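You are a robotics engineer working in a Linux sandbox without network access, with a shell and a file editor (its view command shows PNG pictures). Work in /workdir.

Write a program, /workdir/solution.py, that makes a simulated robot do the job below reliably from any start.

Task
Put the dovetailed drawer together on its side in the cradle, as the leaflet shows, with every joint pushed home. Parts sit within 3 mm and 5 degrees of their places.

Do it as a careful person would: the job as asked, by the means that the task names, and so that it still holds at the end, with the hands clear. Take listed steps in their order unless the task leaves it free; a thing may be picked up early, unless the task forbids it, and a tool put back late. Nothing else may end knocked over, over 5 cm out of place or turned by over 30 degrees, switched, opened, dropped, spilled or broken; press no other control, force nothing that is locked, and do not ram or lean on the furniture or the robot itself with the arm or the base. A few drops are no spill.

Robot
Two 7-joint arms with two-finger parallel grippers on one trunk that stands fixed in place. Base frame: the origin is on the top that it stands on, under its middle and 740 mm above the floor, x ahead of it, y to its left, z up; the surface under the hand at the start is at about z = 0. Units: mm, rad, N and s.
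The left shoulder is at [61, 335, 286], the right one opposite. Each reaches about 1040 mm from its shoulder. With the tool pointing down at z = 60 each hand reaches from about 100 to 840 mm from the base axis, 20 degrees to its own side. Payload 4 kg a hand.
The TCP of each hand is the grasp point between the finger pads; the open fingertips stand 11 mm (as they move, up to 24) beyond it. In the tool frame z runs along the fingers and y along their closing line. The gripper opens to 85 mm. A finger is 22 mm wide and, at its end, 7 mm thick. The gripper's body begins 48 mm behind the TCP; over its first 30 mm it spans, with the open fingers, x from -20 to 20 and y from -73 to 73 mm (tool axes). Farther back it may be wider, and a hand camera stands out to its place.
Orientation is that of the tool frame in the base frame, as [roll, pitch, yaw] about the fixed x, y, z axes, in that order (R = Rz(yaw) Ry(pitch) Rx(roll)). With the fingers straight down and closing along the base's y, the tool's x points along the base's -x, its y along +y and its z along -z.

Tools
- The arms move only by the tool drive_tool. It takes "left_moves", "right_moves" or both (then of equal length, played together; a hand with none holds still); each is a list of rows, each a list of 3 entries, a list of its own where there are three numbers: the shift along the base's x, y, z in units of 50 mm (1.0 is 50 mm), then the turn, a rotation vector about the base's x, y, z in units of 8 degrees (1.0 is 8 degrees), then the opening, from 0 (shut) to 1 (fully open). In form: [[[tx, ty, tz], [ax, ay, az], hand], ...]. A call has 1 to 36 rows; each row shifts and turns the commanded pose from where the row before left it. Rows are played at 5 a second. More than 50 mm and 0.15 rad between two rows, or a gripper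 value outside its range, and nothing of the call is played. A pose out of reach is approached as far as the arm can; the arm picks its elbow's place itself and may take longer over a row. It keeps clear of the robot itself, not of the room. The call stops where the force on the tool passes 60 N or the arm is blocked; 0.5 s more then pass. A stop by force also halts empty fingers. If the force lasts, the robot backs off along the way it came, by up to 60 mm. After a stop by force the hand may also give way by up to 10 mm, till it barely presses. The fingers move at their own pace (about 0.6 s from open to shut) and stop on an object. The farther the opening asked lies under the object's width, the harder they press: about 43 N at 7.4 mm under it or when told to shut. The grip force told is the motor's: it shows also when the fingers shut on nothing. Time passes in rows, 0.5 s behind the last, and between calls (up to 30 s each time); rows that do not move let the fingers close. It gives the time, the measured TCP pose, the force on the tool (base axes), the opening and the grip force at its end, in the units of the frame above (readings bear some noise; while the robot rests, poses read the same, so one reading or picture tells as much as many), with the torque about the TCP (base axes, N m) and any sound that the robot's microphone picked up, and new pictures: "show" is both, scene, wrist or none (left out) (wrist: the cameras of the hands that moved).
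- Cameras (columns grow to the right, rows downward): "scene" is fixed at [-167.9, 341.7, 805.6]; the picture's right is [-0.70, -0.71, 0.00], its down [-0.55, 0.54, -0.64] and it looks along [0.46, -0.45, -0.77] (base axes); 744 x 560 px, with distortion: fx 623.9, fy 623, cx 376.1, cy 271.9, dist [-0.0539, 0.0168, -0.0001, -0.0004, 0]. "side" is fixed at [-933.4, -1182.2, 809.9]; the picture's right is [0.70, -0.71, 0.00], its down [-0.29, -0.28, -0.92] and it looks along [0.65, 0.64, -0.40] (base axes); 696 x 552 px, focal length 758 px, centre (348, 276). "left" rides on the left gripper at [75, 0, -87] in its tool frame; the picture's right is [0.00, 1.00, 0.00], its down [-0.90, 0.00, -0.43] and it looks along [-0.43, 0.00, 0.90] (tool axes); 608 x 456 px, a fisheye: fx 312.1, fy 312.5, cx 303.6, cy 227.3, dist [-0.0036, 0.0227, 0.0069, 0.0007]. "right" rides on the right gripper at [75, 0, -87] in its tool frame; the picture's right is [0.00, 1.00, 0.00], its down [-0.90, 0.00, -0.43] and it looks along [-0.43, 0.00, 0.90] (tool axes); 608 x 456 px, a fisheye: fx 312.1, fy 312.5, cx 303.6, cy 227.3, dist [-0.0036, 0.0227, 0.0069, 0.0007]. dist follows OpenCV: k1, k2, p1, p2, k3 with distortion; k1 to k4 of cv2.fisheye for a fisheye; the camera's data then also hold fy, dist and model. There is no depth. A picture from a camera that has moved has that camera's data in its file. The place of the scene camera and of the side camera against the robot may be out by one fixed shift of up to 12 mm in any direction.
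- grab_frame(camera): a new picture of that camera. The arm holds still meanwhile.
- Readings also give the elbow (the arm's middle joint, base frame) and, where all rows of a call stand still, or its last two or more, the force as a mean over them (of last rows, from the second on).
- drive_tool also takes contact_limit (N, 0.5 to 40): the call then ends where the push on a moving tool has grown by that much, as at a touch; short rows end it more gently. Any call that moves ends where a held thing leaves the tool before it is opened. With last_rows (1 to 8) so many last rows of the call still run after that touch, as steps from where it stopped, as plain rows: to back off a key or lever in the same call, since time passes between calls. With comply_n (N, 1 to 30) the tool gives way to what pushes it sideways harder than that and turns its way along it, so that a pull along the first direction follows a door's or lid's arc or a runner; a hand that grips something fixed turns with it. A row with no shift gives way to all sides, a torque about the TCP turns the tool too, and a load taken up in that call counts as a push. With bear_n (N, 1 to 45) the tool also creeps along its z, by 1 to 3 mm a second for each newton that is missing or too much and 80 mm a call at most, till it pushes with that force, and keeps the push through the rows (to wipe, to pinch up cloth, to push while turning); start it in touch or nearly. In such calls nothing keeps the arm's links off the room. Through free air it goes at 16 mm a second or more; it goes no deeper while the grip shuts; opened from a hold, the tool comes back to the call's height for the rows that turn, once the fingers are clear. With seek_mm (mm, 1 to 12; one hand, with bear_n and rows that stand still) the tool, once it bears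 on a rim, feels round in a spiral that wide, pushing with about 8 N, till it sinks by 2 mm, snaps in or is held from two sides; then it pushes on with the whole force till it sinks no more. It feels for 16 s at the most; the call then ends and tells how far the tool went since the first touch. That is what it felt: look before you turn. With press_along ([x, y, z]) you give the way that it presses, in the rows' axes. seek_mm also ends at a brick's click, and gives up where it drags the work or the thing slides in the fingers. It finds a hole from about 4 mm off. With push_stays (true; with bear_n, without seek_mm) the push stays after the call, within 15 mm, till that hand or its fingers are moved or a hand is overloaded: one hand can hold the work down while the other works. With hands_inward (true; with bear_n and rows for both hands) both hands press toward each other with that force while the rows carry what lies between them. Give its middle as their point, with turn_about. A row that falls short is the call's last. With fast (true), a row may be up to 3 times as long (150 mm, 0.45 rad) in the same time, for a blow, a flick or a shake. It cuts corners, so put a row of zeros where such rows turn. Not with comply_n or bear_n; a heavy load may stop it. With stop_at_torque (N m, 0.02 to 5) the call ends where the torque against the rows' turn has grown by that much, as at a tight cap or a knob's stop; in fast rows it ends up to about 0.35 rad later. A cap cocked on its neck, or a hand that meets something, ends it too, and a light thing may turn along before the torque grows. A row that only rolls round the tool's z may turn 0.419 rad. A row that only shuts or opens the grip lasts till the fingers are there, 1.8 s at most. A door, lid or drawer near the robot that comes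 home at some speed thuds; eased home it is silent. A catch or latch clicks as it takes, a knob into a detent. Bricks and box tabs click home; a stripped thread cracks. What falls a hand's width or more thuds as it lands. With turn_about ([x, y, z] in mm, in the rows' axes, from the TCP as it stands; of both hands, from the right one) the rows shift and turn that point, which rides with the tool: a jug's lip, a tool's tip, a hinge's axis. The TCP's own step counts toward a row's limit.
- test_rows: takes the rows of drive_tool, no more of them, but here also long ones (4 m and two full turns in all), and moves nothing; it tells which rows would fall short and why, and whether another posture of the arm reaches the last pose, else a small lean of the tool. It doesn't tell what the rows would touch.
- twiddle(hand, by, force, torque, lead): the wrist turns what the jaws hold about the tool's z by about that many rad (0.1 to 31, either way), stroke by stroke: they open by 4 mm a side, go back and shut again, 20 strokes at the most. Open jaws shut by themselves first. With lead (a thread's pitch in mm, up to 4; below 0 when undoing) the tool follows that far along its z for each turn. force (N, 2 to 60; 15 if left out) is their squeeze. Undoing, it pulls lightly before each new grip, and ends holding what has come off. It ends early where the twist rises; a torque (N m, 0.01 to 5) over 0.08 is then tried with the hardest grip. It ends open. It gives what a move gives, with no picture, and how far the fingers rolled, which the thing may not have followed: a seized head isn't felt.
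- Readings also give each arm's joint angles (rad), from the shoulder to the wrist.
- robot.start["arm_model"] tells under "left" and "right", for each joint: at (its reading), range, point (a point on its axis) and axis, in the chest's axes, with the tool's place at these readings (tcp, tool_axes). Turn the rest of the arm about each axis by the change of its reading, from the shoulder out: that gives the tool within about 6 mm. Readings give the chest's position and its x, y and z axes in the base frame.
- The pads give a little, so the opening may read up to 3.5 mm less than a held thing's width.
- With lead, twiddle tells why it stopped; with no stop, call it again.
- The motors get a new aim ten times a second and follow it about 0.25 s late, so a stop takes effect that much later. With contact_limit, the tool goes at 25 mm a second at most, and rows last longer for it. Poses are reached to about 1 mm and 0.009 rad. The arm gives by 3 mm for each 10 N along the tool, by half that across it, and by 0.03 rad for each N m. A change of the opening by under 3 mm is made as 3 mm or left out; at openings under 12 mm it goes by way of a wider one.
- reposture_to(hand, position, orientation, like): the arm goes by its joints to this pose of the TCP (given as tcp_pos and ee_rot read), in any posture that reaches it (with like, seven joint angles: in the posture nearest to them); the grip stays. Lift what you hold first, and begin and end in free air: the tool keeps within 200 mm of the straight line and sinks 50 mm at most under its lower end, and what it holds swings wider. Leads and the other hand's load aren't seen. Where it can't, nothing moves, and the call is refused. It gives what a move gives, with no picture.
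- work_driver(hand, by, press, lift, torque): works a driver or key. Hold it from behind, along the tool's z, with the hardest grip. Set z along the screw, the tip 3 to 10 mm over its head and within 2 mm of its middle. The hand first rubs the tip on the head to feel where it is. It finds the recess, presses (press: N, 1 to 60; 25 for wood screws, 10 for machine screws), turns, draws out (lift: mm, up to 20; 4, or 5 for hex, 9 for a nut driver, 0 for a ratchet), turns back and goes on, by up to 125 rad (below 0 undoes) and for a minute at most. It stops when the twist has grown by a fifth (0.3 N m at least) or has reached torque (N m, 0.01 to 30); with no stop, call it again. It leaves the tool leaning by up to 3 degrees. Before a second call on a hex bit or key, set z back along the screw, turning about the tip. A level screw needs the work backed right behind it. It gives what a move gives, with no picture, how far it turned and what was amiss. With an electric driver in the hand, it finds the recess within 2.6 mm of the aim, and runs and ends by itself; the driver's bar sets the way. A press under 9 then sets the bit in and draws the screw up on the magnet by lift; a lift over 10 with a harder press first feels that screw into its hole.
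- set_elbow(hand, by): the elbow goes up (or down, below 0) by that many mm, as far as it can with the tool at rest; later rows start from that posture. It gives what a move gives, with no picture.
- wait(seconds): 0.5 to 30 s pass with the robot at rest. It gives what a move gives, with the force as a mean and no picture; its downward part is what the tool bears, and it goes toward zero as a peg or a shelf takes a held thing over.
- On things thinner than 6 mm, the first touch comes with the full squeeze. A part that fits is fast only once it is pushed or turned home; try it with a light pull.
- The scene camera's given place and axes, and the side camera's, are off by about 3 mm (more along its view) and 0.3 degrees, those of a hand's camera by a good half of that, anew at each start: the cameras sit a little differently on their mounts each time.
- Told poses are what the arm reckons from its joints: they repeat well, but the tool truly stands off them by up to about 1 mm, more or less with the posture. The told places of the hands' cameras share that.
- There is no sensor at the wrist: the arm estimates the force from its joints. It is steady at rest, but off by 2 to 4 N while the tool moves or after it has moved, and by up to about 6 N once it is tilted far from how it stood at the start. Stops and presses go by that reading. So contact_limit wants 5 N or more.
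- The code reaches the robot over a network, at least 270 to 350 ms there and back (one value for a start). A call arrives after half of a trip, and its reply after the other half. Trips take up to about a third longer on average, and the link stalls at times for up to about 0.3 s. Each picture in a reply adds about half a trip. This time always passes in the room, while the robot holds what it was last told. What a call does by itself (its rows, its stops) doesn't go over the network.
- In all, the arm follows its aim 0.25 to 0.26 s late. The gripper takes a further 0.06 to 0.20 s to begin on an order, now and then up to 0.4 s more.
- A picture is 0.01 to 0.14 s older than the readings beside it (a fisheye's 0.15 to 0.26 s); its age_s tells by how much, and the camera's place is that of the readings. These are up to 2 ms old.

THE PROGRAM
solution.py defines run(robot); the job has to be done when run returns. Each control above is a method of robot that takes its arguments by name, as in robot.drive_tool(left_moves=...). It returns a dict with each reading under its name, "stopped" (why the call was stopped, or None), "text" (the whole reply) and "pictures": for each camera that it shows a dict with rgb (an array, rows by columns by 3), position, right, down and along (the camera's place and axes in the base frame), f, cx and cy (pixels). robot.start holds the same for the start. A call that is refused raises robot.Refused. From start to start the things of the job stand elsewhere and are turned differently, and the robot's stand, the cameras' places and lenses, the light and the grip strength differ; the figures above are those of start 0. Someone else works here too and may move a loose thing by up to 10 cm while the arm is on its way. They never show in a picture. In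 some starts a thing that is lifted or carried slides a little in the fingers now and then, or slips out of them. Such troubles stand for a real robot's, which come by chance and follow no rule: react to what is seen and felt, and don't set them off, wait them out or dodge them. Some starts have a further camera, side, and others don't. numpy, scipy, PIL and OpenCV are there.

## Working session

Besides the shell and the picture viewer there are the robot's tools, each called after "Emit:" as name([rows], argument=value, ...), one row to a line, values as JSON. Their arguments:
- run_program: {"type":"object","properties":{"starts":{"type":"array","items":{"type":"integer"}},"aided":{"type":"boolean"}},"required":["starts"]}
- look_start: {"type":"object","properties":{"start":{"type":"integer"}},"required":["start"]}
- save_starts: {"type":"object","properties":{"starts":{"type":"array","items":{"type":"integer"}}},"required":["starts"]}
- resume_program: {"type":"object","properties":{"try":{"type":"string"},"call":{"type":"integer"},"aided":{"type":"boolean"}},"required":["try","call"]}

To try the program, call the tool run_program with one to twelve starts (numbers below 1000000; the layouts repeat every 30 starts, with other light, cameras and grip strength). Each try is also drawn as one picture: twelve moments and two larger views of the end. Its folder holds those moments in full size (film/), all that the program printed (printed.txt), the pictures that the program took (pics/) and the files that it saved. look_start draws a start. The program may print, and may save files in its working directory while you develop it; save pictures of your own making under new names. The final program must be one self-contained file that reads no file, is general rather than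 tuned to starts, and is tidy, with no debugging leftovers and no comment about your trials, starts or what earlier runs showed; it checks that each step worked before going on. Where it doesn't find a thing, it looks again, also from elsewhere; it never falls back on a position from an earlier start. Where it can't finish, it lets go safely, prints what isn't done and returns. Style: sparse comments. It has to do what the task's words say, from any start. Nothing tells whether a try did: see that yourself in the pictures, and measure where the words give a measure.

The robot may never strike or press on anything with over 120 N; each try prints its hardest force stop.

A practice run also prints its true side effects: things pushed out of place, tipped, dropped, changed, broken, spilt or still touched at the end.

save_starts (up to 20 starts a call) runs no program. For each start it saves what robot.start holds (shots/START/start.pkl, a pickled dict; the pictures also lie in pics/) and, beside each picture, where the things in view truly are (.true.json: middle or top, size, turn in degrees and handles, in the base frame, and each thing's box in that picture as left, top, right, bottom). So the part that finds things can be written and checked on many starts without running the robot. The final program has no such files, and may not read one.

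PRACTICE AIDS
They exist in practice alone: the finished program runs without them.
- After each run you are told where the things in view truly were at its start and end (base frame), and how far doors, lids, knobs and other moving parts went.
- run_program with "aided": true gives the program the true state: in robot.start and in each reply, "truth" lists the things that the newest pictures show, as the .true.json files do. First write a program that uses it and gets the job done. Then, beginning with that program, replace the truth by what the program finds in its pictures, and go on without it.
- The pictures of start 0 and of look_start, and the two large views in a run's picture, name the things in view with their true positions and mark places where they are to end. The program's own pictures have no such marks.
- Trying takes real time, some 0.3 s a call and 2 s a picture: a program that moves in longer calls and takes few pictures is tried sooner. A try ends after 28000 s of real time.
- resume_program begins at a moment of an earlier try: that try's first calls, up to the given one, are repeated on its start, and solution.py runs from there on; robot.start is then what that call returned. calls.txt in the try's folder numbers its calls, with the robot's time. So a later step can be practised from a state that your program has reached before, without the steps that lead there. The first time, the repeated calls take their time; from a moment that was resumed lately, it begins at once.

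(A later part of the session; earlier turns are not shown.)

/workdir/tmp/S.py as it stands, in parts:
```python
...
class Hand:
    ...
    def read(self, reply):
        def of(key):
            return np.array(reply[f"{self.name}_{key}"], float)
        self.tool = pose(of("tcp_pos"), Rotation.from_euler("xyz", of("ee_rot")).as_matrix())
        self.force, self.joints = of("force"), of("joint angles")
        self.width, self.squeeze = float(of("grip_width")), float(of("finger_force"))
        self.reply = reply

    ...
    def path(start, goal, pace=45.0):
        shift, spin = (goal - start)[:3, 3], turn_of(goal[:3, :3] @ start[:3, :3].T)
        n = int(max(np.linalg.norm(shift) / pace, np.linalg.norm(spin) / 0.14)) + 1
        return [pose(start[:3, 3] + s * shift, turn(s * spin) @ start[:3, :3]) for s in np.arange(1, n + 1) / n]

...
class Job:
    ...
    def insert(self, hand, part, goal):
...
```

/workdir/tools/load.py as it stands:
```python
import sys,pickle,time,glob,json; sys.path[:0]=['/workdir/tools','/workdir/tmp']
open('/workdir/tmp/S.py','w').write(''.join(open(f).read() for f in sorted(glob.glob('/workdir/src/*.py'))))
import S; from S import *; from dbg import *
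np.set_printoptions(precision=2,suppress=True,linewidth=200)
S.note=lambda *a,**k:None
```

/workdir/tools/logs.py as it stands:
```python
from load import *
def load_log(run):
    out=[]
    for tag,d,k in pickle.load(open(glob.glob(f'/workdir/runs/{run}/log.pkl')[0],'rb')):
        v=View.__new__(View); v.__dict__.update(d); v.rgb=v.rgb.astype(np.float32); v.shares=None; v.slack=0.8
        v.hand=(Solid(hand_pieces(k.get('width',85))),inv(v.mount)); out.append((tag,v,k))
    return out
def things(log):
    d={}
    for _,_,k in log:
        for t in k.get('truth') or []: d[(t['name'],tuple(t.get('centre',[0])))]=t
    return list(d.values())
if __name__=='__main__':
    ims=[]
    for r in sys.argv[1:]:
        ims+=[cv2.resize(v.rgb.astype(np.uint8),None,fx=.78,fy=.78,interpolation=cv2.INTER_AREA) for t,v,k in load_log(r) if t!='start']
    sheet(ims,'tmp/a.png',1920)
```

```bash
cd /workdir; awk -F'#' '{split($2,a," "); if (a[1]>=125 && a[1]<=250) print}' runs/048_start283/notes.txt | grep -v "swing\|accept" | cut -c1-200; cat runs/04[0-8]_*/notes.txt | grep " review " | python -c "
import sys,re,numpy as np,collections
d=collections.defaultdict(list)
for l in sys.stdin:
    m=re.search(r'review (.*) fit=.* m([\d.]+) .*off=\[(\S+) (\S+) (\S+) \| (\S+)',l)
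    if m and float(m[2])>0.55 and abs(float(m[6]))<30: d[m[1]].append((float(m[3]),float(m[5])))
for k,v in d.items():
    v=np.array(v); print(k,len(v),'rise med %.2f sd %.2f'%(np.median(v[:,1]),v[:,1].std()),np.sort(v[:,1])[-12:],'out',np.sort(v[:,0])[:8])
"
```

```text
#128 v40 land  tries=4
#128 v40 lined front miss=[-0.00 -0.23 14.47 | -2 1 -1]
#129 v40 sink front to=6.50 miss=[-0.30 -0.13 6.67 | -2 1 -1] f=[-0.1 -1.8  0.5] stop=False
#130 v40 sink front to=-2 miss=[0.20 -0.43 -0.53 | 0 1 -1] f=[-0.4  0.4  3.7] stop=False
#131 v40 press front miss=[0.30 -0.63 -0.53 | 2 1 -1] force=[-1.8  2.  12.5]
#132 v40 relax front miss=[0.20 -0.53 -0.53 | 0 1 -1] force=[-0.4  0.2  3.9]
#136 v42 review front fit=q0.69 c0.75 m0.67 n864 off=[-1.03 -0.45 -0.08 | -4 -2 22] ok=True leans=False
#136 v42 plan back hand=left span=12.00 direct=True start=[373.50 144.59 116.86 | 4 4 2011] end=[319.01 -170.88 118.94 | 1 1 -1]
#138 v43 approach back off=[-0.17 -0.72 -0.05 | -1 2 -12]
#139 v44 approach back off=[0.61 -0.24 -0.04 | -5 -2 1]
#142 v44 grip back width=11.90 squeeze=38.50 force=[-0.1  1.2  1.3]
#144 v45 slip back firm=q0.58 n183 x=[-0.54 -0.05 -1.84] best=q0.58 n183 bx=[-0.54 -0.05 -1.84] moved=False
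#147 v46 slip back firm=q0.73 n183 x=[-0.77  0.34  4.19] best=q0.73 n183 bx=[-0.77  0.34  4.19] moved=False
#147 v46 sight back fit=q0.75 n1245 x=([0.41 0.67 0.19 | -2 2 8] [0.25 0.04 -0.64 | 1 4 -3])
#151 v47 slip back firm=q0.76 n182 x=[0.   0.05 1.3 ] best=q0.76 n182 bx=[0.   0.05 1.3 ] moved=False
#151 v47 sight back fit=q0.74 n2364 x=([0.25 0.62 0.21 | 2 2 9] [0.25 0.08 -0.59 | 2 5 -4])
#154 v48 slip back firm=q0.76 n181 x=[-0.31  0.18  0.8 ] best=q0.76 n181 bx=[-0.31  0.18  0.8 ] moved=False
#154 v48 sight back fit=q0.74 n3421 x=([0.36 0.61 0.16 | 2 2 8] [0.30 0.10 -0.68 | 2 5 -5])
#159 v48 land  tries=5
#159 v48 lined back miss=[-0.19 0.11 14.29 | 2 -2 3]
#160 v48 sink back to=6.50 miss=[0.01 -0.29 6.69 | 2 -2 3] f=[-0.3  1.3 -0.2] stop=False
#161 v48 sink back to=-2 miss=[0.36 -0.44 -0.01 | 3 -1 3] f=[-0.7  1.3  4.6] stop=False
#162 v48 press back miss=[0.36 -0.49 -0.01 | 2 -1 3] force=[-0.7  1.8 10.3]
#163 v48 relax back miss=[0.21 -0.39 0.09 | 2 -2 3] force=[-0.4 -0.2  3.3]
#167 v50 review front fit=q0.71 c0.74 m0.69 n864 off=[-0.79 -0.47 -0.38 | -1 -1 19] ok=True leans=False
#167 v50 review back fit=q0.75 c0.96 m0.74 n811 off=[-0.28 -0.78 -0.28 | -2 2 -8] ok=True leans=False
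#167 v50 plan bottom hand=right span=4.00 direct=True start=[282.38 -235.25 101.83 | -59 3 -109] end=[338.14 -81.40 111.13 | 0 1 -1572]
#173 v51 approach bottom off=[0.41 0.64 0.17 | 1 -6 -1]
#174 v52 approach bottom off=[0.06 -0.28 0.01 | 0 -6 -1]
#177 v52 grip bottom width=4.10 squeeze=34.50 force=[-0.6 -1.  -0.6]
#179 v53 slip bottom firm=q0.22 n82 x=[ 0.06 -0.   -0.19] best=q0.46 n82 bx=[20.62 -0.   -3.58] moved=True
#182 v54 slip bottom firm=q0.31 n84 x=[ 0.17  0.1  -1.1 ] best=q0.31 n84 bx=[ 0.17  0.1  -1.1 ] moved=False
#182 v54 sight bottom fit=q0.79 n1022 x=([0.20 1.07 1.60 | 0 1 5] [0.10 -0.13 0.19 | 0 -1 -2])
#186 v55 slip bottom firm=q0.45 n84 x=[ 0.27  0.14 -0.57] best=q0.45 n84 bx=[ 0.27  0.14 -0.57] moved=False
#186 v55 sight bottom fit=q0.82 n1940 x=([0.49 0.63 0.25 | 0 0 7] [0.09 0.56 0.10 | -1 -1 1])
#189 v56 slip bottom firm=q0.48 n91 x=[-0.22 -0.41  0.77] best=q0.48 n91 bx=[-0.22 -0.41  0.77] moved=False
#189 v56 sight bottom fit=q0.81 n2620 x=([0.56 0.35 -0.19 | 1 1 7] [0.07 0.63 -0.17 | -2 -0 3])
#190 v56 land  tries=1
#190 v56 lined bottom miss=[1.82 -0.12 115.22 | -5 -3 1]
#191 v56 sink bottom to=76 miss=[2.42 0.21 76.82 | -3 -3 1] f=[-1.8 -1.9 -1.1] stop=False
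#193 v56 sway bottom to=38 miss=[0.26 0.03 38.52 | 2 4 -0] f=[-1.2 -0.8 -1.4] stop=False
#194 v56 sink bottom to=8 miss=[-0.31 0.26 29.92 | 4 2 -0] f=[ 0.  -1.6 -0.4] stop=True
#195 v56 sink bottom to=-2 miss=[0.19 0.73 29.82 | 2 2 -0] f=[-0.7 -1.8  0.1] stop=True
#196 v56 sway bottom to=-2 miss=[1.89 0.95 29.62 | 4 2 -0] f=[-1.8 -0.5 -1.8] stop=True
#197 v56 sway bottom to=-2 miss=[3.69 0.81 29.42 | 2 2 2] f=[-1.  -0.7 -0.2] stop=True
#198 v56 sway bottom to=-2 miss=[4.59 0.98 29.12 | -0 2 -0] f=[-1.3 -1.  -0.5] stop=True
#199 v56 sway bottom to=-2 miss=[6.60 2.00 28.92 | 2 2 -0] f=[ 0.  -1.5 -1.2] stop=True
#200 v56 sway bottom to=-2 miss=[6.69 1.27 32.42 | -0 2 -0] f=[-1.1 -1.7 -1.8] stop=True
#201 v56 sway bottom to=-2 miss=[8.27 1.39 32.12 | 2 4 -2] f=[-1.7 -0.1 -0.3] stop=True
#201 v56 SETBACK the bottom doesn't go home 
#204 v57 slip bottom firm=q0.24 n92 x=[-0.03 -0.01  0.1 ] best=q0.24 n92 bx=[-0.03 -0.01  0.1 ] moved=False
#206 v57 down bottom off=[0.13 0.86 -8.33 | 0 -2 -2] f=[-1.2 -2.2 -2.4]
#214 v60 SETBACK the bottom didn't stay where it was put 
#239 v73 review front fit=q0.80 c0.74 m0.78 n887 off=[-0.02 -0.60 -0.48 | -3 1 7] ok=True leans=False
#239 v73 review back fit=q0.86 c0.99 m0.86 n862 off=[1.01 -0.97 3.09 | 391 18 -8] ok=False leans=True
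#239 v73 plan back hand=right span=56.00 direct=False start=[322.63 -211.92 112.16 | 88 119 -1572] end=[190.00 -40.00 106.22 | -206 -206 -1561]
#241 v74 approach back off=[0.21 -0.11 -1.50 | 8 9 16]
#242 v75 approach back off=[-0.03 0.14 0.08 | 4 -1 -0]
#245 v75 grip back width=56.00 squeeze=38.00 force=[-1.5 -1.8 -1. ]
#247 v75 SETBACK the back slipped out of the fingers 
front 361 rise med -0.39 sd 0.84 [0.72 0.81 0.82 0.83 0.86 0.92 1.01 1.03 1.08 1.1  1.18 1.37] out [-1.43 -1.41 -1.36 -1.33 -1.28 -1.27 -1.21 -1.18]
back 297 rise med -0.59 sd 0.80 [0.73 0.75 0.76 0.78 0.95 1.07 1.18 1.51 1.53 1.68 1.93 2.51] out [-1.43 -1.25 -1.25 -1.21 -1.21 -1.2  -1.19 -1.19]
bottom 202 rise med -1.86 sd 1.01 [-0.07 -0.07 -0.06 -0.04 -0.02  0.07  0.09  0.12  0.19  0.33  0.52  0.62] out [-0.41 -0.3  -0.27 -0.25 -0.25 -0.25 -0.25 -0.24]
first divider 151 rise med -0.27 sd 1.20 [1.75 1.8  1.81 2.   2.12 2.14 2.29 2.3  2.39 2.46 2.67 2.91] out [-2.76 -2.38 -2.32 -2.22 -2.22 -2.17 -1.84 -1.83]
second divider 107 rise med -0.47 sd 0.81 [0.27 0.33 0.34 0.41 0.51 0.53 0.54 0.62 0.95 1.08 1.27 1.31] out [-5.79 -2.97 -2.33 -2.   -1.78 -1.77 -1.77 -1.72]
upper side 40 rise med -0.11 sd 0.31 [0.1  0.11 0.12 0.17 0.19 0.22 0.22 0.4  0.41 0.48 0.6  0.9 ] out [-2.02 -1.9  -1.54 -1.46 -1.37 -1.31 -1.28 -1.24]
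```

```bash
cd /workdir; grep -H "slip bottom.*moved=True" runs/0[34]*/notes.txt | cut -c1-170; grep -H "slip .*moved=True" runs/04[0-8]*/notes.txt | grep -v bottom | python -c "
import sys,re,numpy as np,collections
d=collections.defaultdict(list)
for l in sys.stdin:
    m=re.search(r'slip (.*) firm=q(\S+).*best=q(\S+).*bx=\[\s*(\S+)\s+(\S+)\s+(\S+)\s*\]',l)
    d[m[1]].append((round(float(m[4]),1),round(float(m[6])),float(m[2]),float(m[3])))
for k,v in d.items(): print(k,sorted(v))
"
```

```text
runs/034_start151/notes.txt:#241 v51 slip bottom firm=q0.20 n82 x=[-0.05 -0.11  0.27] best=q0.35 n98 bx=[  1.71  -0.71 276.85] moved=True
runs/034_start153/notes.txt:#152 v38 slip bottom firm=q0.15 n80 x=[ 0.24 -0.13 -0.41] best=q0.48 n88 bx=[20.    0.   -8.79] moved=True
runs/034_start159/notes.txt:#164 v40 slip bottom firm=q0.40 n82 x=[ 0.28 -0.   -0.42] best=q0.72 n98 bx=[   2.7    -0.06 -286.95] moved=True
runs/037_start174/notes.txt:#270 v93 slip bottom firm=q0.19 n84 x=[ 0.01  0.04 -0.48] best=q0.50 n91 bx=[  18.84    0.02 -187.55] moved=True
runs/040_start210/notes.txt:#90 v30 slip bottom firm=q0.55 n82 x=[ 0.95 -0.28 -1.51] best=q0.71 n84 bx=[  4.53   0.05 -18.46] moved=True
runs/041_start214/notes.txt:#98 v30 slip bottom firm=q0.44 n84 x=[ 0.24 -0.17 -0.41] best=q0.58 n82 bx=[ 6.51 -0.39 -4.24] moved=True
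runs/041_start215/notes.txt:#97 v31 slip bottom firm=q0.43 n82 x=[ 0.49 -0.7  -1.57] best=q0.69 n82 bx=[ 9.49 -0.55 -0.53] moved=True
runs/045_start1009/notes.txt:#92 v30 slip bottom firm=q0.61 n82 x=[ 0.96 -0.03  4.36] best=q0.70 n88 bx=[ 4.35 -0.84 12.12] moved=True
runs/048_start271/notes.txt:#127 v45 slip bottom firm=q0.39 n86 x=[ 0.36  0.17 -1.21] best=q0.60 n82 bx=[12.98 -1.74 -0.  ] moved=True
runs/048_start271/notes.txt:#130 v46 slip bottom firm=q0.43 n82 x=[ 0.26 -0.41 -0.44] best=q0.61 n82 bx=[13.92  0.13 -3.81] moved=True
runs/048_start283/notes.txt:#179 v53 slip bottom firm=q0.22 n82 x=[ 0.06 -0.   -0.19] best=q0.46 n82 bx=[20.62 -0.   -3.58] moved=True
runs/048_start283/notes.txt:#559 v171 slip bottom firm=q0.74 n80 x=[ 0.38 -0.66  2.44] best=q0.80 n108 bx=[ 2.26 -4.18 25.55] moved=True
runs/048_start283/notes.txt:#562 v172 slip bottom firm=q0.41 n108 x=[0.28 0.04 0.64] best=q0.52 n103 bx=[ 5.2   0.02 -4.64] moved=True
upper side [(-0.7, -74, 0.35, 0.81), (-0.5, 46, 0.53, 0.77), (-0.0, 38, 0.53, 0.81), (0.0, 38, 0.53, 0.81), (0.4, 45, 0.63, 0.74), (0.6, 47, 0.59, 0.72), (0.9, 41, 0.59, 0.73), (0.9, 67, 0.52, 0.71), (1.6, -18, 0.73, 0.73), (1.7, 24, 0.8, 0.8), (2.1, -2, 0.53, 0.53), (2.6, -10, 0.82, 0.82), (2.7, -2, 0.81, 0.81), (3.3, -2, 0.69, 0.69), (3.8, -7, 0.78, 0.78), (3.9, -5, 0.73, 0.73), (4.0, -10, 0.82, 0.82), (5.2, -11, 0.26, 0.73), (5.3, -5, 0.33, 0.8), (5.3, -2, 0.79, 0.79), (5.6, -46, 0.33, 0.8), (5.8, -14, 0.14, 0.77), (5.8, -1, 0.8, 0.8), (6.0, -4, 0.39, 0.82), (7.1, -16, 0.13, 0.75), (7.2, -4, 0.23, 0.83), (8.8, 201, 0.28, 0.17), (11.1, -14, 0.15, 0.78)]
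front [(-1.8, 17, 0.45, 0.59), (-1.7, -19, 0.54, 0.67), (1.2, -6, 0.71, 0.8), (1.3, 11, 0.33, 0.51), (2.1, 116, 0.4, 0.54), (2.2, 6, 0.74, 0.74), (2.4, 230, 0.3, 0.39), (2.6, -3, 0.7, 0.8), (2.8, -1, 0.7, 0.79), (3.7, -10, 0.64, 0.75), (3.8, 7, 0.81, 0.81), (4.1, 1, 0.63, 0.77), (4.5, -6, 0.62, 0.78), (4.7, 19, 0.7, 0.8), (4.8, 0, 0.34, 0.81), (5.0, 1, 0.62, 0.81), (5.2, -4, 0.43, 0.8), (5.6, -10, 0.64, 0.8), (5.6, 6, 0.62, 0.78), (5.9, 12, 0.53, 0.79), (6.1, -6, 0.54, 0.68), (6.1, 16, 0.55, 0.82), (6.3, 22, 0.41, 0.8), (6.7, -25, 0.67, 0.79), (6.8, 20, 0.47, 0.81), (6.9, -6, 0.64, 0.75), (6.9, -1, 0.59, 0.76), (7.8, -17, 0.65, 0.79), (8.2, -219, 0.2, 0.51), (9.8, 52, 0.28, 0.38), (14.5, -106, 0.3, 0.5)]
first divider [(0.5, -4, 0.6, 0.79), (1.2, 2, 0.81, 0.81), (2.1, -16, 0.49, 0.81), (4.5, -45, 0.34, 0.72), (6.5, -6, 0.77, 0.86), (9.1, -49, 0.74, 0.83)]
back [(0.1, -236, 0.27, 0.47), (1.0, -78, 0.15, 0.79), (1.4, -152, 0.27, 0.38), (1.4, 99, 0.42, 0.48), (1.7, 3, 0.75, 0.75), (1.9, -2, 0.76, 0.76), (2.1, 8, 0.73, 0.73), (2.3, -1, 0.67, 0.77), (2.4, -3, 0.65, 0.74), (3.1, -246, 0.26, 0.4), (3.3, 1, 0.67, 0.79), (4.2, -6, 0.69, 0.84), (4.3, -1, 0.57, 0.73), (4.5, 47, 0.51, 0.6), (5.2, -2, 0.57, 0.78), (5.4, -3, 0.62, 0.81), (5.8, -4, 0.58, 0.76), (6.3, -2, 0.64, 0.83), (6.3, -1, 0.59, 0.81), (6.7, -4, 0.55, 0.75), (6.7, 0, 0.59, 0.79), (6.9, 1, 0.62, 0.79), (11.3, 89, 0.33, 0.45), (12.4, 131, 0.17, 0.45), (13.8, -190, 0.25, 0.29)]
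second divider [(4.1, -18, 0.52, 0.83), (5.3, -68, 0.47, 0.63), (9.7, -85, 0.68, 0.75), (11.4, 23, 0.57, 0.71)]
```

```bash
cd /workdir; grep -n "POOR" src/*.py | head -3; for r in 048_start271 040_start210 041_start214 041_start215 045_start1009; do echo $r; grep -E "(slip|press|sink|sway) bottom" runs/$r/notes.txt | cut -c1-150; done; grep -h "press bottom" runs/04*/notes.txt | sed 's/.*miss=\[\S* \S* \(\S*\) .*/\1/' | sort -n | tr '\n' ' '
```

```text
src/e_find.py:16:SURE, GOOD, FAIR, POOR = 0.76, 0.62, 0.48, 0.28
src/g_job.py:476:        if fit.quality < POOR:
src/g_job.py:587:        if self.follow_slip(hand, hand.view()).quality < POOR:
048_start271
#127 v45 slip bottom firm=q0.39 n86 x=[ 0.36  0.17 -1.21] best=q0.60 n82 bx=[12.98 -1.74 -0.  ] moved=True
#130 v46 slip bottom firm=q0.43 n82 x=[ 0.26 -0.41 -0.44] best=q0.61 n82 bx=[13.92  0.13 -3.81] moved=True
#134 v47 slip bottom firm=q0.59 n82 x=[-0.05  0.01 -0.11] best=q0.59 n82 bx=[-0.05  0.01 -0.11] moved=False
#137 v48 slip bottom firm=q0.65 n82 x=[-0.23 -0.04  0.74] best=q0.65 n82 bx=[-0.23 -0.04  0.74] moved=False
#141 v48 sink bottom to=76 miss=[2.02 0.13 76.28 | 2 -2 2] f=[0.1 1.7 0.8] stop=False
#143 v48 sway bottom to=38 miss=[-0.57 -0.13 37.88 | -2 5 2] f=[-0.4 -1.1  2.1] stop=False
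#144 v48 sink bottom to=8 miss=[-0.63 0.27 8.08 | -2 3 2] f=[0.7 0.  1.6] stop=False
#145 v48 sink bottom to=-2 miss=[-0.47 -0.20 -1.72 | -0 5 2] f=[1.  0.1 2.2] stop=False
#146 v48 press bottom miss=[-0.00 -0.36 -2.02 | 2 1 3] force=[0.9 0.1 8.4]
040_start210
#84 v28 slip bottom firm=q0.76 n80 x=[ 0.36 -0.19 -4.62] best=q0.76 n80 bx=[ 0.36 -0.19 -4.62] moved=False
#87 v29 slip bottom firm=q0.75 n80 x=[ 0.38 -0.08  2.28] best=q0.75 n80 bx=[ 0.38 -0.08  2.28] moved=False
#90 v30 slip bottom firm=q0.55 n82 x=[ 0.95 -0.28 -1.51] best=q0.71 n84 bx=[  4.53   0.05 -18.46] moved=True
#92 v31 slip bottom firm=q0.68 n84 x=[ 0.19 -0.01  0.64] best=q0.68 n84 bx=[ 0.19 -0.01  0.64] moved=False
#94 v31 sink bottom to=76 miss=[1.47 -0.27 75.89 | 2 0 3] f=[ 0.2  0.1 -0.7] stop=False
#96 v31 sway bottom to=38 miss=[-0.58 0.62 38.19 | 2 -1 3] f=[-0.7  1.1 -1.7] stop=False
#97 v31 sink bottom to=8 miss=[-0.48 0.22 7.29 | 2 1 3] f=[ 0.5  0.9 -2.5] stop=False
#98 v31 sink bottom to=-2 miss=[-0.07 0.58 0.39 | -1 1 1] f=[-0.1  0.7  4.1] stop=False
#99 v31 press bottom miss=[-0.09 0.93 -0.41 | 2 -3 2] force=[ 0.5  0.  12.6]
041_start214
#92 v28 slip bottom firm=q0.73 n84 x=[ 1.31 -0.25 -3.9 ] best=q0.73 n84 bx=[ 1.31 -0.25 -3.9 ] moved=False
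#95 v29 slip bottom firm=q0.56 n84 x=[-0.54 -0.02  1.98] best=q0.56 n84 bx=[-0.54 -0.02  1.98] moved=False
#98 v30 slip bottom firm=q0.44 n84 x=[ 0.24 -0.17 -0.41] best=q0.58 n82 bx=[ 6.51 -0.39 -4.24] moved=True
#100 v31 slip bottom firm=q0.67 n82 x=[-0.08 -0.02  0.03] best=q0.67 n82 bx=[-0.08 -0.02  0.03] moved=False
#102 v31 sink bottom to=76 miss=[1.70 0.03 76.05 | 3 3 1] f=[-0.2  0.7  0.5] stop=False
#104 v31 sway bottom to=38 miss=[-0.40 -0.37 38.35 | 3 3 1] f=[ 0.   0.9 -1.1] stop=False
#105 v31 sink bottom to=8 miss=[-0.20 0.13 7.45 | 3 1 1] f=[ 0.6  1.  -0.2] stop=False
#106 v31 sink bottom to=-2 miss=[-0.06 0.38 0.45 | 2 -0 1] f=[-0.2  1.3  4.8] stop=False
#107 v31 press bottom miss=[0.55 0.53 0.35 | 3 -3 1] force=[-0.8 -0.5 13.9]
041_start215
#94 v30 slip bottom firm=q0.83 n82 x=[-0.18 -0.6   0.37] best=q0.83 n82 bx=[-0.18 -0.6   0.37] moved=False
#97 v31 slip bottom firm=q0.43 n82 x=[ 0.49 -0.7  -1.57] best=q0.69 n82 bx=[ 9.49 -0.55 -0.53] moved=True
#100 v32 slip bottom firm=q0.66 n82 x=[-0.02 -0.01  0.31] best=q0.66 n82 bx=[-0.02 -0.01  0.31] moved=False
#102 v33 slip bottom firm=q0.68 n82 x=[ 0.08  0.02 -0.57] best=q0.68 n82 bx=[ 0.08  0.02 -0.57] moved=False
#109 v33 sink bottom to=76 miss=[2.47 0.18 75.94 | -1 -0 -2] f=[0.4 0.2 0.4] stop=False
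#111 v33 sway bottom to=38 miss=[-0.39 -0.07 38.44 | -0 1 -2] f=[-0.7  0.7  0.8] stop=False
#112 v33 sink bottom to=8 miss=[-0.19 -0.07 7.84 | -0 1 -2] f=[ 0.3  0.4 -0.1] stop=False
#113 v33 sink bottom to=-2 miss=[0.11 0.03 2.14 | -0 1 -2] f=[-0.2 -1.3  1.1] stop=True
#114 v33 sway bottom to=-2 miss=[0.11 0.13 2.14 | -0 1 -2] f=[ 0.7 -0.2  1.2] stop=True
#115 v33 sway bottom to=-2 miss=[0.61 0.63 2.14 | -0 1 -2] f=[-1.2 -1.3  0.5] stop=True
#116 v33 sway bottom to=-2 miss=[0.13 0.58 2.04 | -1 -2 -2] f=[ 1.8 -0.3  1. ] stop=True
#117 v33 sway bottom to=-2 miss=[0.63 0.98 1.94 | 1 -4 -2] f=[-0.3 -1.7  8.4] stop=False
#118 v33 press bottom miss=[1.13 0.78 1.94 | 1 -2 -2] force=[-1.  -3.3 17.3]
045_start1009
#89 v29 slip bottom firm=q0.81 n80 x=[-0.07 -0.24  0.12] best=q0.81 n80 bx=[-0.07 -0.24  0.12] moved=False
#92 v30 slip bottom firm=q0.61 n82 x=[ 0.96 -0.03  4.36] best=q0.70 n88 bx=[ 4.35 -0.84 12.12] moved=True
#95 v31 slip bottom firm=q0.71 n87 x=[ 0.12 -0.19 -5.06] best=q0.71 n87 bx=[ 0.12 -0.19 -5.06] moved=False
#97 v32 slip bottom firm=q0.68 n88 x=[ 0.35 -0.22 -4.43] best=q0.68 n88 bx=[ 0.35 -0.22 -4.43] moved=False
#100 v32 sink bottom to=76 miss=[2.13 -0.24 75.72 | 0 -2 -2] f=[-1.3 -0.9 -0.5] stop=False
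#102 v32 sway bottom to=38 miss=[-0.57 0.07 37.92 | 0 -2 -2] f=[-0.7 -0.5 -1.5] stop=False
#103 v32 sink bottom to=8 miss=[-0.37 -0.33 7.92 | 0 -2 -2] f=[-1.9 -0.8 -0.7] stop=False
#104 v32 sink bottom to=-2 miss=[-0.08 0.01 0.71 | 5 -4 -1] f=[-0.4 -3.   4.7] stop=False
#105 v32 press bottom miss=[-0.07 0.01 -0.19 | 5 -2 -2] force=[-0.8 -4.2 10.7]
-2.02 -0.41 -0.19 -0.19 -0.12 -0.05 0.01 0.06 0.12 0.17 0.18 0.18 0.23 0.24 0.31 0.33 0.35 0.41 0.53 0.62 0.62 0.65 0.75 0.87 0.90 0.92 0.96 0.98 1.22 1.23 1.38 1.50 1.71 1.76 1.94 1.99 2.66 2.96 4.14 6.69 7.05 7.43 11.54 
```

```bash
cd /workdir; cat tools/ov.py | head -30; python - <<'E'
import sys; sys.path.insert(0,'tools')
from logs import *
from PIL import Image
import cv2
out=[]
for run,idx in (('048_start283',(52,53,54,56,57)),('048_start271',(45,46,47))):
    log=load_log(run)
    for i in idx:
        t,v,k=log[i]; im=np.ascontiguousarray(v.rgb.astype(np.uint8))
        tr=[x for x in k['truth'] if x['name']=='drawer bottom']
        if k['hold'] is not None:
            print(run,i,'believed',(v.tool@k['hold'])[:3,3].round(1),'true',[ (x.get('middle') or x) for x in tr][:1])
        out.append(im)
Image.fromarray(np.vstack([np.hstack(out[1:4]),np.hstack(out[5:8])])).save('tmp/v.png')
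E
```

```text
from logs import *
run=sys.argv[1]; log=load_log(run); sc=float(sys.argv[2]); ims=[]
roi=[int(a) for a in sys.argv[3].split(',')] if ',' in sys.argv[3] else None
for a in sys.argv[4:]:
    raw=a.endswith('r'); i=int(a.rstrip('r')); _,v,k=log[i]
    im=cv2.resize((255*(v.rgb/255)**0.75).astype(np.uint8),None,fx=sc,fy=sc,interpolation=cv2.INTER_CUBIC)
    if not raw:
      for n,T,idx,hits in k.get('overlay',[]):
        uv=v.project(apply(T,getattr(S,n).points[idx]))
        for p,h in zip(uv,hits): cv2.circle(im,tuple(int(round(c*16)) for c in (p+0.5)*sc-0.5),int(16*max(.8,sc/3.5)),(0,160,255) if h>0.5 else (255,0,0),-1,cv2.LINE_AA,4)
    if roi: im=im[int(roi[1]*sc):int(roi[3]*sc),int(roi[0]*sc):int(roi[2]*sc)].copy()
    cv2.putText(im,a,(5,22),0,.8,(255,255,0),2); ims.append(im)
sheet(ims,'tmp/a.png',1900)
048_start283 53 believed [ 281.5 -237.1   89.9] true [{'name': 'drawer bottom', 'centre': [298.0, -239.0, 60.0], 'size': [173.0, 4.0, 104.0], 'yaw': -6.0, 'tilt': 2, 'foot_top_z': [8.0, 112.0]}]
048_start283 54 believed [293.7 -81.3 225.9] true [{'name': 'drawer bottom', 'centre': [294.0, -97.0, 216.0], 'size': [173.0, 4.0, 104.0], 'yaw': -90.0, 'tilt': 1, 'foot_top_z': [164.0, 269.0]}]
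048_start283 56 believed [337.6 -81.5 188.2] true [{'name': 'drawer bottom', 'centre': [338.0, -97.0, 179.0], 'size': [173.0, 4.0, 104.0], 'yaw': -90.0, 'tilt': 1, 'foot_top_z': [126.0, 231.0]}]
048_start283 57 believed [ 282.6 -238.9  109.9] true [{'name': 'drawer bottom', 'centre': [329.0, -245.0, 119.0], 'size': [173.0, 4.0, 104.0], 'yaw': -6.0, 'tilt': 40, 'foot_top_z': [24.0, 214.0]}]
048_start271 45 believed [ 307.  -100.7   90.1] true [{'name': 'drawer bottom', 'centre': [308.0, -102.0, 67.0], 'size': [173.0, 4.0, 104.0], 'yaw': 16.0, 'tilt': 2, 'foot_top_z': [15.0, 118.0]}]
048_start271 46 believed [293.7  70.7 225.7] true [{'name': 'drawer bottom', 'centre': [294.0, 69.0, 215.0], 'size': [173.0, 4.0, 104.0], 'yaw': 90.0, 'tilt': 0, 'foot_top_z': [163.0, 267.0]}]
048_start271 47 believed [326.2  70.6 196.7] true [{'name': 'drawer bottom', 'centre': [326.0, 69.0, 200.0], 'size': [173.0, 4.0, 104.0], 'yaw': 90.0, 'tilt': 0, 'foot_top_z': [148.0, 252.0]}]
```

```bash
cd /workdir; python - <<'E'
import sys; sys.path.insert(0,'tools')
from logs import *
from PIL import Image
out=[]
for run,idx in (('048_start283',range(47,56)),('048_start271',range(41,47))):
    log=load_log(run)
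    for i in idx:
        t,v,k=log[i]
        tr={x['name']:(x['centre'],x.get('yaw'),x.get('tilt')) for x in k['truth'] if x['name'] in('drawer bottom','panel block')}
        print(run,i,k['call'],v.tool[:3,3].round(),k['width'],tr)
log=load_log('048_start283')
Image.fromarray(np.hstack([log[i][1].rgb.astype(np.uint8) for i in (52,53,54)])).save('tmp/v.png')
E
sed -n 168,182p runs/048_start283/calls.txt; grep -n "TEXT" runs/048_start283/notes.txt | head
```

```text
048_start283 47 151 [ 320. -184.  146.] 11.9 {'drawer bottom': ([282.0, -236.0, 60.0], -6.0, 3), 'panel block': ([282.0, -239.0, 15.0], -96.0, 0)}
048_start283 48 154 [ 319. -170.  136.] 11.9 {'drawer bottom': ([282.0, -236.0, 60.0], -6.0, 3), 'panel block': ([282.0, -239.0, 15.0], -96.0, 0)}
048_start283 49 166 [ 269. -126.  210.] 85.3 {'drawer bottom': ([282.0, -236.0, 60.0], -6.0, 3), 'panel block': ([282.0, -239.0, 15.0], -96.0, 0)}
048_start283 50 167 [269. -36. 210.] 85.3 {'drawer bottom': ([282.0, -236.0, 60.0], -6.0, 3), 'panel block': ([282.0, -239.0, 15.0], -96.0, 0)}
048_start283 51 173 [ 283. -229.  202.] 26.4 {'drawer bottom': ([282.0, -236.0, 60.0], -6.0, 3), 'panel block': ([282.0, -239.0, 15.0], -96.0, 0)}
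048_start283 52 174 [ 281. -232.  152.] 26.4 {'drawer bottom': ([282.0, -236.0, 60.0], -6.0, 3), 'panel block': ([282.0, -239.0, 15.0], -96.0, 0)}
048_start283 53 179 [ 282. -235.  132.] 4.1 {'drawer bottom': ([298.0, -239.0, 60.0], -6.0, 2), 'panel block': ([282.0, -239.0, 15.0], -96.0, 0)}
048_start283 54 182 [294. -81. 289.] 4.1 {'drawer bottom': ([294.0, -97.0, 216.0], -90.0, 1), 'panel block': ([282.0, -239.0, 15.0], -96.0, 0)}
048_start283 55 186 [326. -81. 262.] 4.1 {'drawer bottom': ([327.0, -96.0, 189.0], -90.0, 1), 'panel block': ([282.0, -239.0, 15.0], -96.0, 0)}
048_start271 41 118 [269.  26. 210.] 85.2 {'drawer bottom': ([307.0, -101.0, 60.0], 15.0, 3), 'panel block': ([308.0, -103.0, 15.0], -75.0, 0)}
048_start271 42 119 [270. 115. 210.] 85.2 {'drawer bottom': ([307.0, -101.0, 60.0], 15.0, 3), 'panel block': ([308.0, -103.0, 15.0], -75.0, 0)}
048_start271 43 121 [304. -93. 201.] 26.0 {'drawer bottom': ([307.0, -101.0, 60.0], 15.0, 3), 'panel block': ([308.0, -103.0, 15.0], -75.0, 0)}
048_start271 44 122 [306. -96. 152.] 26.0 {'drawer bottom': ([307.0, -101.0, 60.0], 15.0, 3), 'panel block': ([308.0, -103.0, 15.0], -75.0, 0)}
048_start271 45 127 [307. -99. 132.] 4.0 {'drawer bottom': ([308.0, -102.0, 67.0], 16.0, 2), 'panel block': ([308.0, -103.0, 15.0], -74.0, 0)}
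048_start271 46 130 [294.  69. 281.] 4.0 {'drawer bottom': ([294.0, 69.0, 215.0], 90.0, 0), 'panel block': ([308.0, -103.0, 15.0], -74.0, 0)}
168 645.3 s drive_tool
169 660.0 s reposture_to
170 661.4 s drive_tool
171 676.7 s reposture_to
172 678.8 s drive_tool
173 680.5 s drive_tool
174 681.8 s drive_tool
175 684.6 s drive_tool
176 686.6 s drive_tool
177 688.4 s drive_tool
178 688.7 s grab_frame
179 690.6 s drive_tool
180 696.9 s reposture_to
181 698.3 s drive_tool
182 700.3 s drive_tool
```

View /workdir/tmp/v.png

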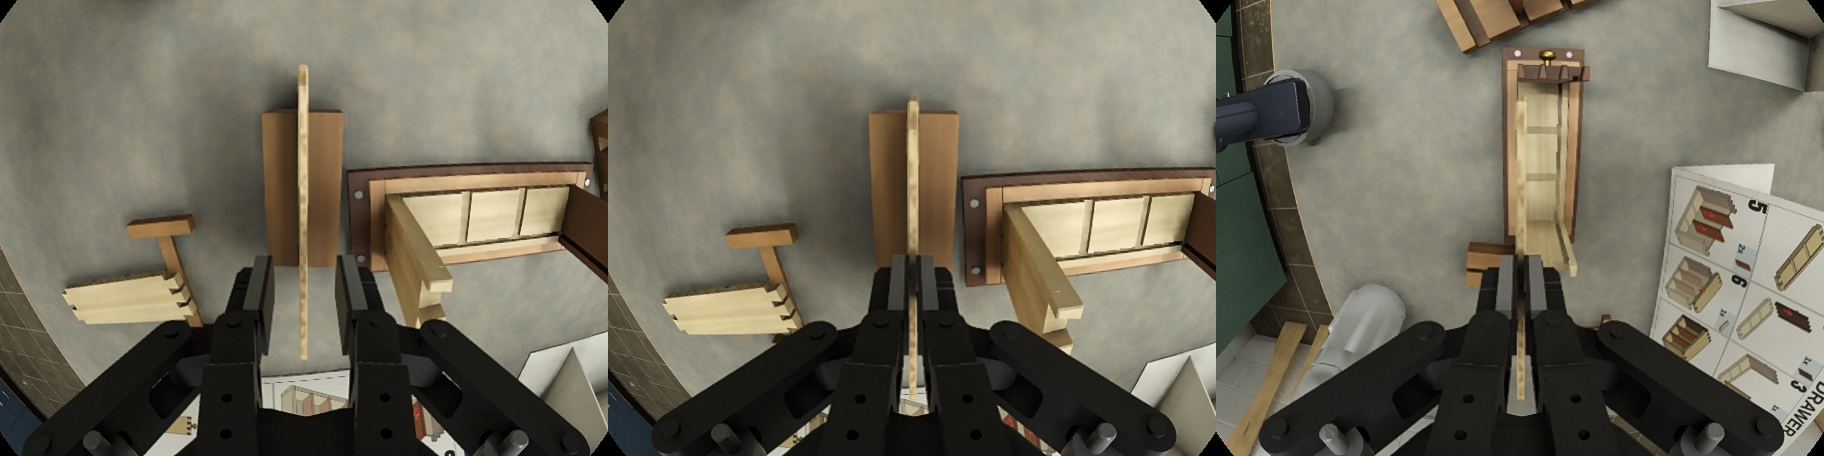

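```bash
cd /workdir; export OMP_NUM_THREADS=1 OPENBLAS_NUM_THREADS=1; cat > tools/t58.py <<'E'
# after-lift slip fits against the truth
import glob,re,pickle,numpy as np,collections
NAMES={'front':'drawer front','back':'drawer back','bottom':'drawer bottom','first divider':'divider','second divider':'divider','upper side':'upper drawer side'}
good=collections.defaultdict(list)
for f in sorted(glob.glob('runs/03[7-9]*/notes.txt')+glob.glob('runs/04[0-8]*/notes.txt')):
    L=open(f).read().split('\n')
    if any('FORCED' in l for l in L): continue
    try: log=pickle.load(open(f.replace('notes.txt','log.pkl'),'rb'))
    except Exception: continue
    for a,b in zip(L,L[1:]):
        m=re.match(r'#(\d+) v(\d+) slip (.*) firm=q(\S+).*best=q(\S+).*bx=\[\s*(\S+)\s+(\S+)\s+(\S+)\s*\] moved=(\w+)',b)
        if ' grip ' in a and 'slipped' in b: print(f.split('/')[1],'OUT',b[:60])
        if ' grip ' in a and m:
            _,v,k=log[int(m[2])]
            if not k['truth']: continue
            P=v['tool']@k['hold']; p=P[:3,3]+(P[:3,1]*9.5 if m[3]=='front' else 0)
            tr=[np.array(x['centre'])-p for x in k['truth'] if x['name']==NAMES[m[3]]]
            if not tr: continue
            d=min(tr,key=np.linalg.norm)
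            if np.linalg.norm(d)>4 or m[9]=='True' or float(m[4])<0.5: print(f.split('/')[1],m[3],'true',d.round(),'firm',m[4],'best',m[5],m[6],m[7],m[8],m[9])
            else: good[m[3]].append(float(m[4]))
for k,v in good.items(): print(k,len(v),np.sort(v)[:8])
E
python tools/t58.py
```

```text
037_start163 OUT #296 v71 SETBACK the upper side slipped out of the fingers 
037_start174 front true [-0.  0. -2.] firm 0.61 best 0.78 0.15 1.43 -42.78 True
037_start194 OUT #173 v46 SETBACK the upper side slipped out of the fingers 
037_start194 OUT #209 v61 SETBACK the upper side slipped out of the fingers 
038_start174 OUT #80 v30 SETBACK the front slipped out of the fingers 
038_start174 OUT #377 v120 SETBACK the upper side slipped out of the fingers 
038_start174 upper side true [-0. -0. -6.] firm 0.56 best 0.56 1.63 0.01 -0.65 True
038_start174 OUT #480 v159 SETBACK the upper side slipped out of the fingers 
038_start174 OUT #594 v198 SETBACK the upper side slipped out of the fingers 
038_start174 OUT #626 v213 SETBACK the upper side slipped out of the fingers 
038_start203 first divider true [ -3.   0. -10.] firm 0.75 best 0.85 10.94 1.32 -5.9 True
040_start206 front true [ -1.  -1. -15.] firm 0.60 best 0.60 0.21 -0.63 2.63 False
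040_start206 upper side true [-0.  1. -1.] firm 0.53 best 0.53 2.09 0.11 -1.56 True
040_start208 first divider true [-1.  7.  0.] firm 0.49 best 0.81 2.14 -6.91 -15.6 True
040_start209 front true [  0.  -0. -22.] firm 0.49 best 0.49 0.42 0.31 -1.58 False
041_start212 second divider true [-2.  6.  0.] firm 0.52 best 0.83 4.14 -6.51 -17.71 True
041_start214 bottom true [-1. -1. -6.] firm 0.73 best 0.73 1.31 -0.25 -3.9 False
041_start216 OUT #220 v56 SETBACK the upper side slipped out of the fingers 
045_start1003 first divider true [-3.  6. -0.] firm 0.60 best 0.79 0.54 -6.93 -4.42 True
045_start1005 front true [1. 1. 3.] firm 0.30 best 0.30 -0.38 -0.1 5.83 False
045_start1005 OUT #77 v23 SETBACK the front slipped out of the fingers 
045_start1006 bottom true [-1.  0. -4.] firm 0.77 best 0.77 0.32 0.01 -0.63 False
045_start1006 second divider true [ 1.  0. -5.] firm 0.75 best 0.75 -0.26 -0.24 -1.94 False
045_start1009 second divider true [ 5. 12. -5.] firm 0.47 best 0.63 5.34 -0.49 -68.4 True
046_start264 OUT #28 v11 SETBACK the front slipped out of the fingers 
048_start271 bottom true [  1.  -1. -23.] firm 0.39 best 0.60 12.98 -1.74 -0. True
048_start271 upper side true [-37. -69.  -9.] firm 0.09 best 0.09 -0.02 0.18 1.04 False
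048_start283 bottom true [ 16.  -2. -30.] firm 0.22 best 0.46 20.62 -0. -3.58 True
048_start283 OUT #247 v75 SETBACK the back slipped out of the fingers 
048_start283 bottom true [ 2.  1. -4.] firm 0.74 best 0.80 2.26 -4.18 25.55 True
048_start294 OUT #28 v11 SETBACK the front slipped out of the fingers 
048_start294 front true [-1.  0. -4.] firm 0.64 best 0.75 3.66 0.56 -9.73 True
048_start294 first divider true [ 1. 12. -0.] firm 0.34 best 0.72 4.53 -8.59 -45.44 True
front 39 [0.65 0.66 0.68 0.68 0.7  0.71 0.73 0.73]
second divider 34 [0.63 0.67 0.69 0.72 0.73 0.73 0.73 0.74]
upper side 47 [0.56 0.58 0.6  0.62 0.63 0.64 0.67 0.69]
back 38 [0.53 0.58 0.59 0.61 0.64 0.66 0.67 0.68]
bottom 32 [0.54 0.7  0.7  0.71 0.74 0.76 0.76 0.78]
first divider 33 [0.68 0.69 0.7  0.71 0.72 0.73 0.73 0.74]
```

```bash
cd /workdir; grep -E "plan upper|met |accept (upper|board)|grip upper" runs/048_start272/notes.txt | cut -c1-170; python tools/ov.py 048_start272 1.5 x 50r 51r 2>&1 | tail -1
```

```text
#19 v9 accept upper side ok=True fit=q0.85 c0.96 m0.85 n1989 pose=[290.39 -347.65 11.47 | 40 53 -3082]
#19 v9 accept board rest ok=False
#181 v49 plan upper side hand=right span=56.00 direct=True start=[290.13 -348.02 22.57 | 433 -449 1591] end=[320.60 19.63 134.81 | -413 -410 -1531]
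#185 v50 accept upper side ok=True fit=q0.89 c0.95 m0.89 n434 pose=[291.32 -346.91 10.96 | 44 52 -3084]
#186 v51 accept upper side ok=True fit=q0.87 c0.94 m0.87 n865 pose=[290.73 -347.43 10.64 | 49 53 -3084]
#188 v51 met upper side off=[-0.89 -0.04 -7.86 | -1 0 2] f=[-1.4 -2.3  2.7] text=stopped in row 9 (right hand): the force on the tool changed by as much as was asked; the
#189 v51 SETBACK the fingers met something on their way to the upper side 
#213 v62 accept upper side ok=True fit=q0.86 c0.95 m0.86 n1918 pose=[289.97 -347.41 10.83 | 35 57 -3079]
#213 v62 accept board rest ok=False
#216 v64 plan upper side hand=right span=56.00 direct=True start=[289.75 -347.80 22.44 | 439 -448 1592] end=[320.59 19.61 135.32 | -413 -410 -1531]
#223 v65 accept upper side ok=True fit=q0.90 c0.94 m0.90 n433 pose=[290.50 -346.70 10.83 | 39 57 -3081]
#224 v66 accept upper side ok=True fit=q0.87 c0.94 m0.87 n865 pose=[290.28 -346.90 10.82 | 43 57 -3081]
#226 v66 met upper side off=[-0.11 -0.56 -7.79 | 15 0 -5] f=[-2.  -1.7  3.3] text=stopped in row 9 (right hand): the force on the tool changed by as much as was asked; th
#227 v66 SETBACK the fingers met something on their way to the upper side 
#252 v77 accept upper side ok=True fit=q0.90 c0.95 m0.90 n1917 pose=[289.13 -346.37 11.26 | 41 53 -3068]
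#252 v77 accept board rest ok=False
#255 v79 plan upper side hand=right span=56.00 direct=True start=[288.87 -346.74 22.59 | 436 -447 1604] end=[320.59 19.63 135.04 | -413 -410 -1531]
#262 v80 accept upper side ok=True fit=q0.88 c0.94 m0.88 n439 pose=[290.02 -347.25 10.16 | 44 49 -3069]
#263 v81 accept upper side ok=True fit=q0.87 c0.94 m0.87 n873 pose=[289.58 -346.44 10.92 | 42 54 -3069]
#265 v81 met upper side off=[-0.35 -0.72 -7.98 | 8 0 -3] f=[-1.4 -1.   3. ] text=stopped in row 9 (right hand): the force on the tool changed by as much as was asked; the
#266 v81 SETBACK the fingers met something on their way to the upper side 
#291 v92 accept upper side ok=True fit=q0.89 c0.95 m0.89 n1925 pose=[288.66 -346.25 11.05 | 38 51 -3063]
#291 v92 accept board rest ok=True fit=q0.84 c0.70 m0.84 n908 pose=[299.17 -289.69 5.90 | -2 -1 -594]
#294 v94 plan upper side hand=right span=56.00 direct=True start=[292.63 -400.42 22.31 | 223 -246 1639] end=[320.56 73.58 136.65 | -208 -205 -1561]
#299 v95 accept upper side ok=True fit=q0.87 c0.94 m0.87 n426 pose=[289.79 -346.35 10.70 | 49 52 -3066]
#300 v96 accept upper side ok=True fit=q0.89 c0.94 m0.89 n855 pose=[289.55 -346.03 11.04 | 46 55 -3065]
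#303 v96 grip upper side width=56.00 squeeze=22.00 force=[-1.9 -1.2  0.9]
```

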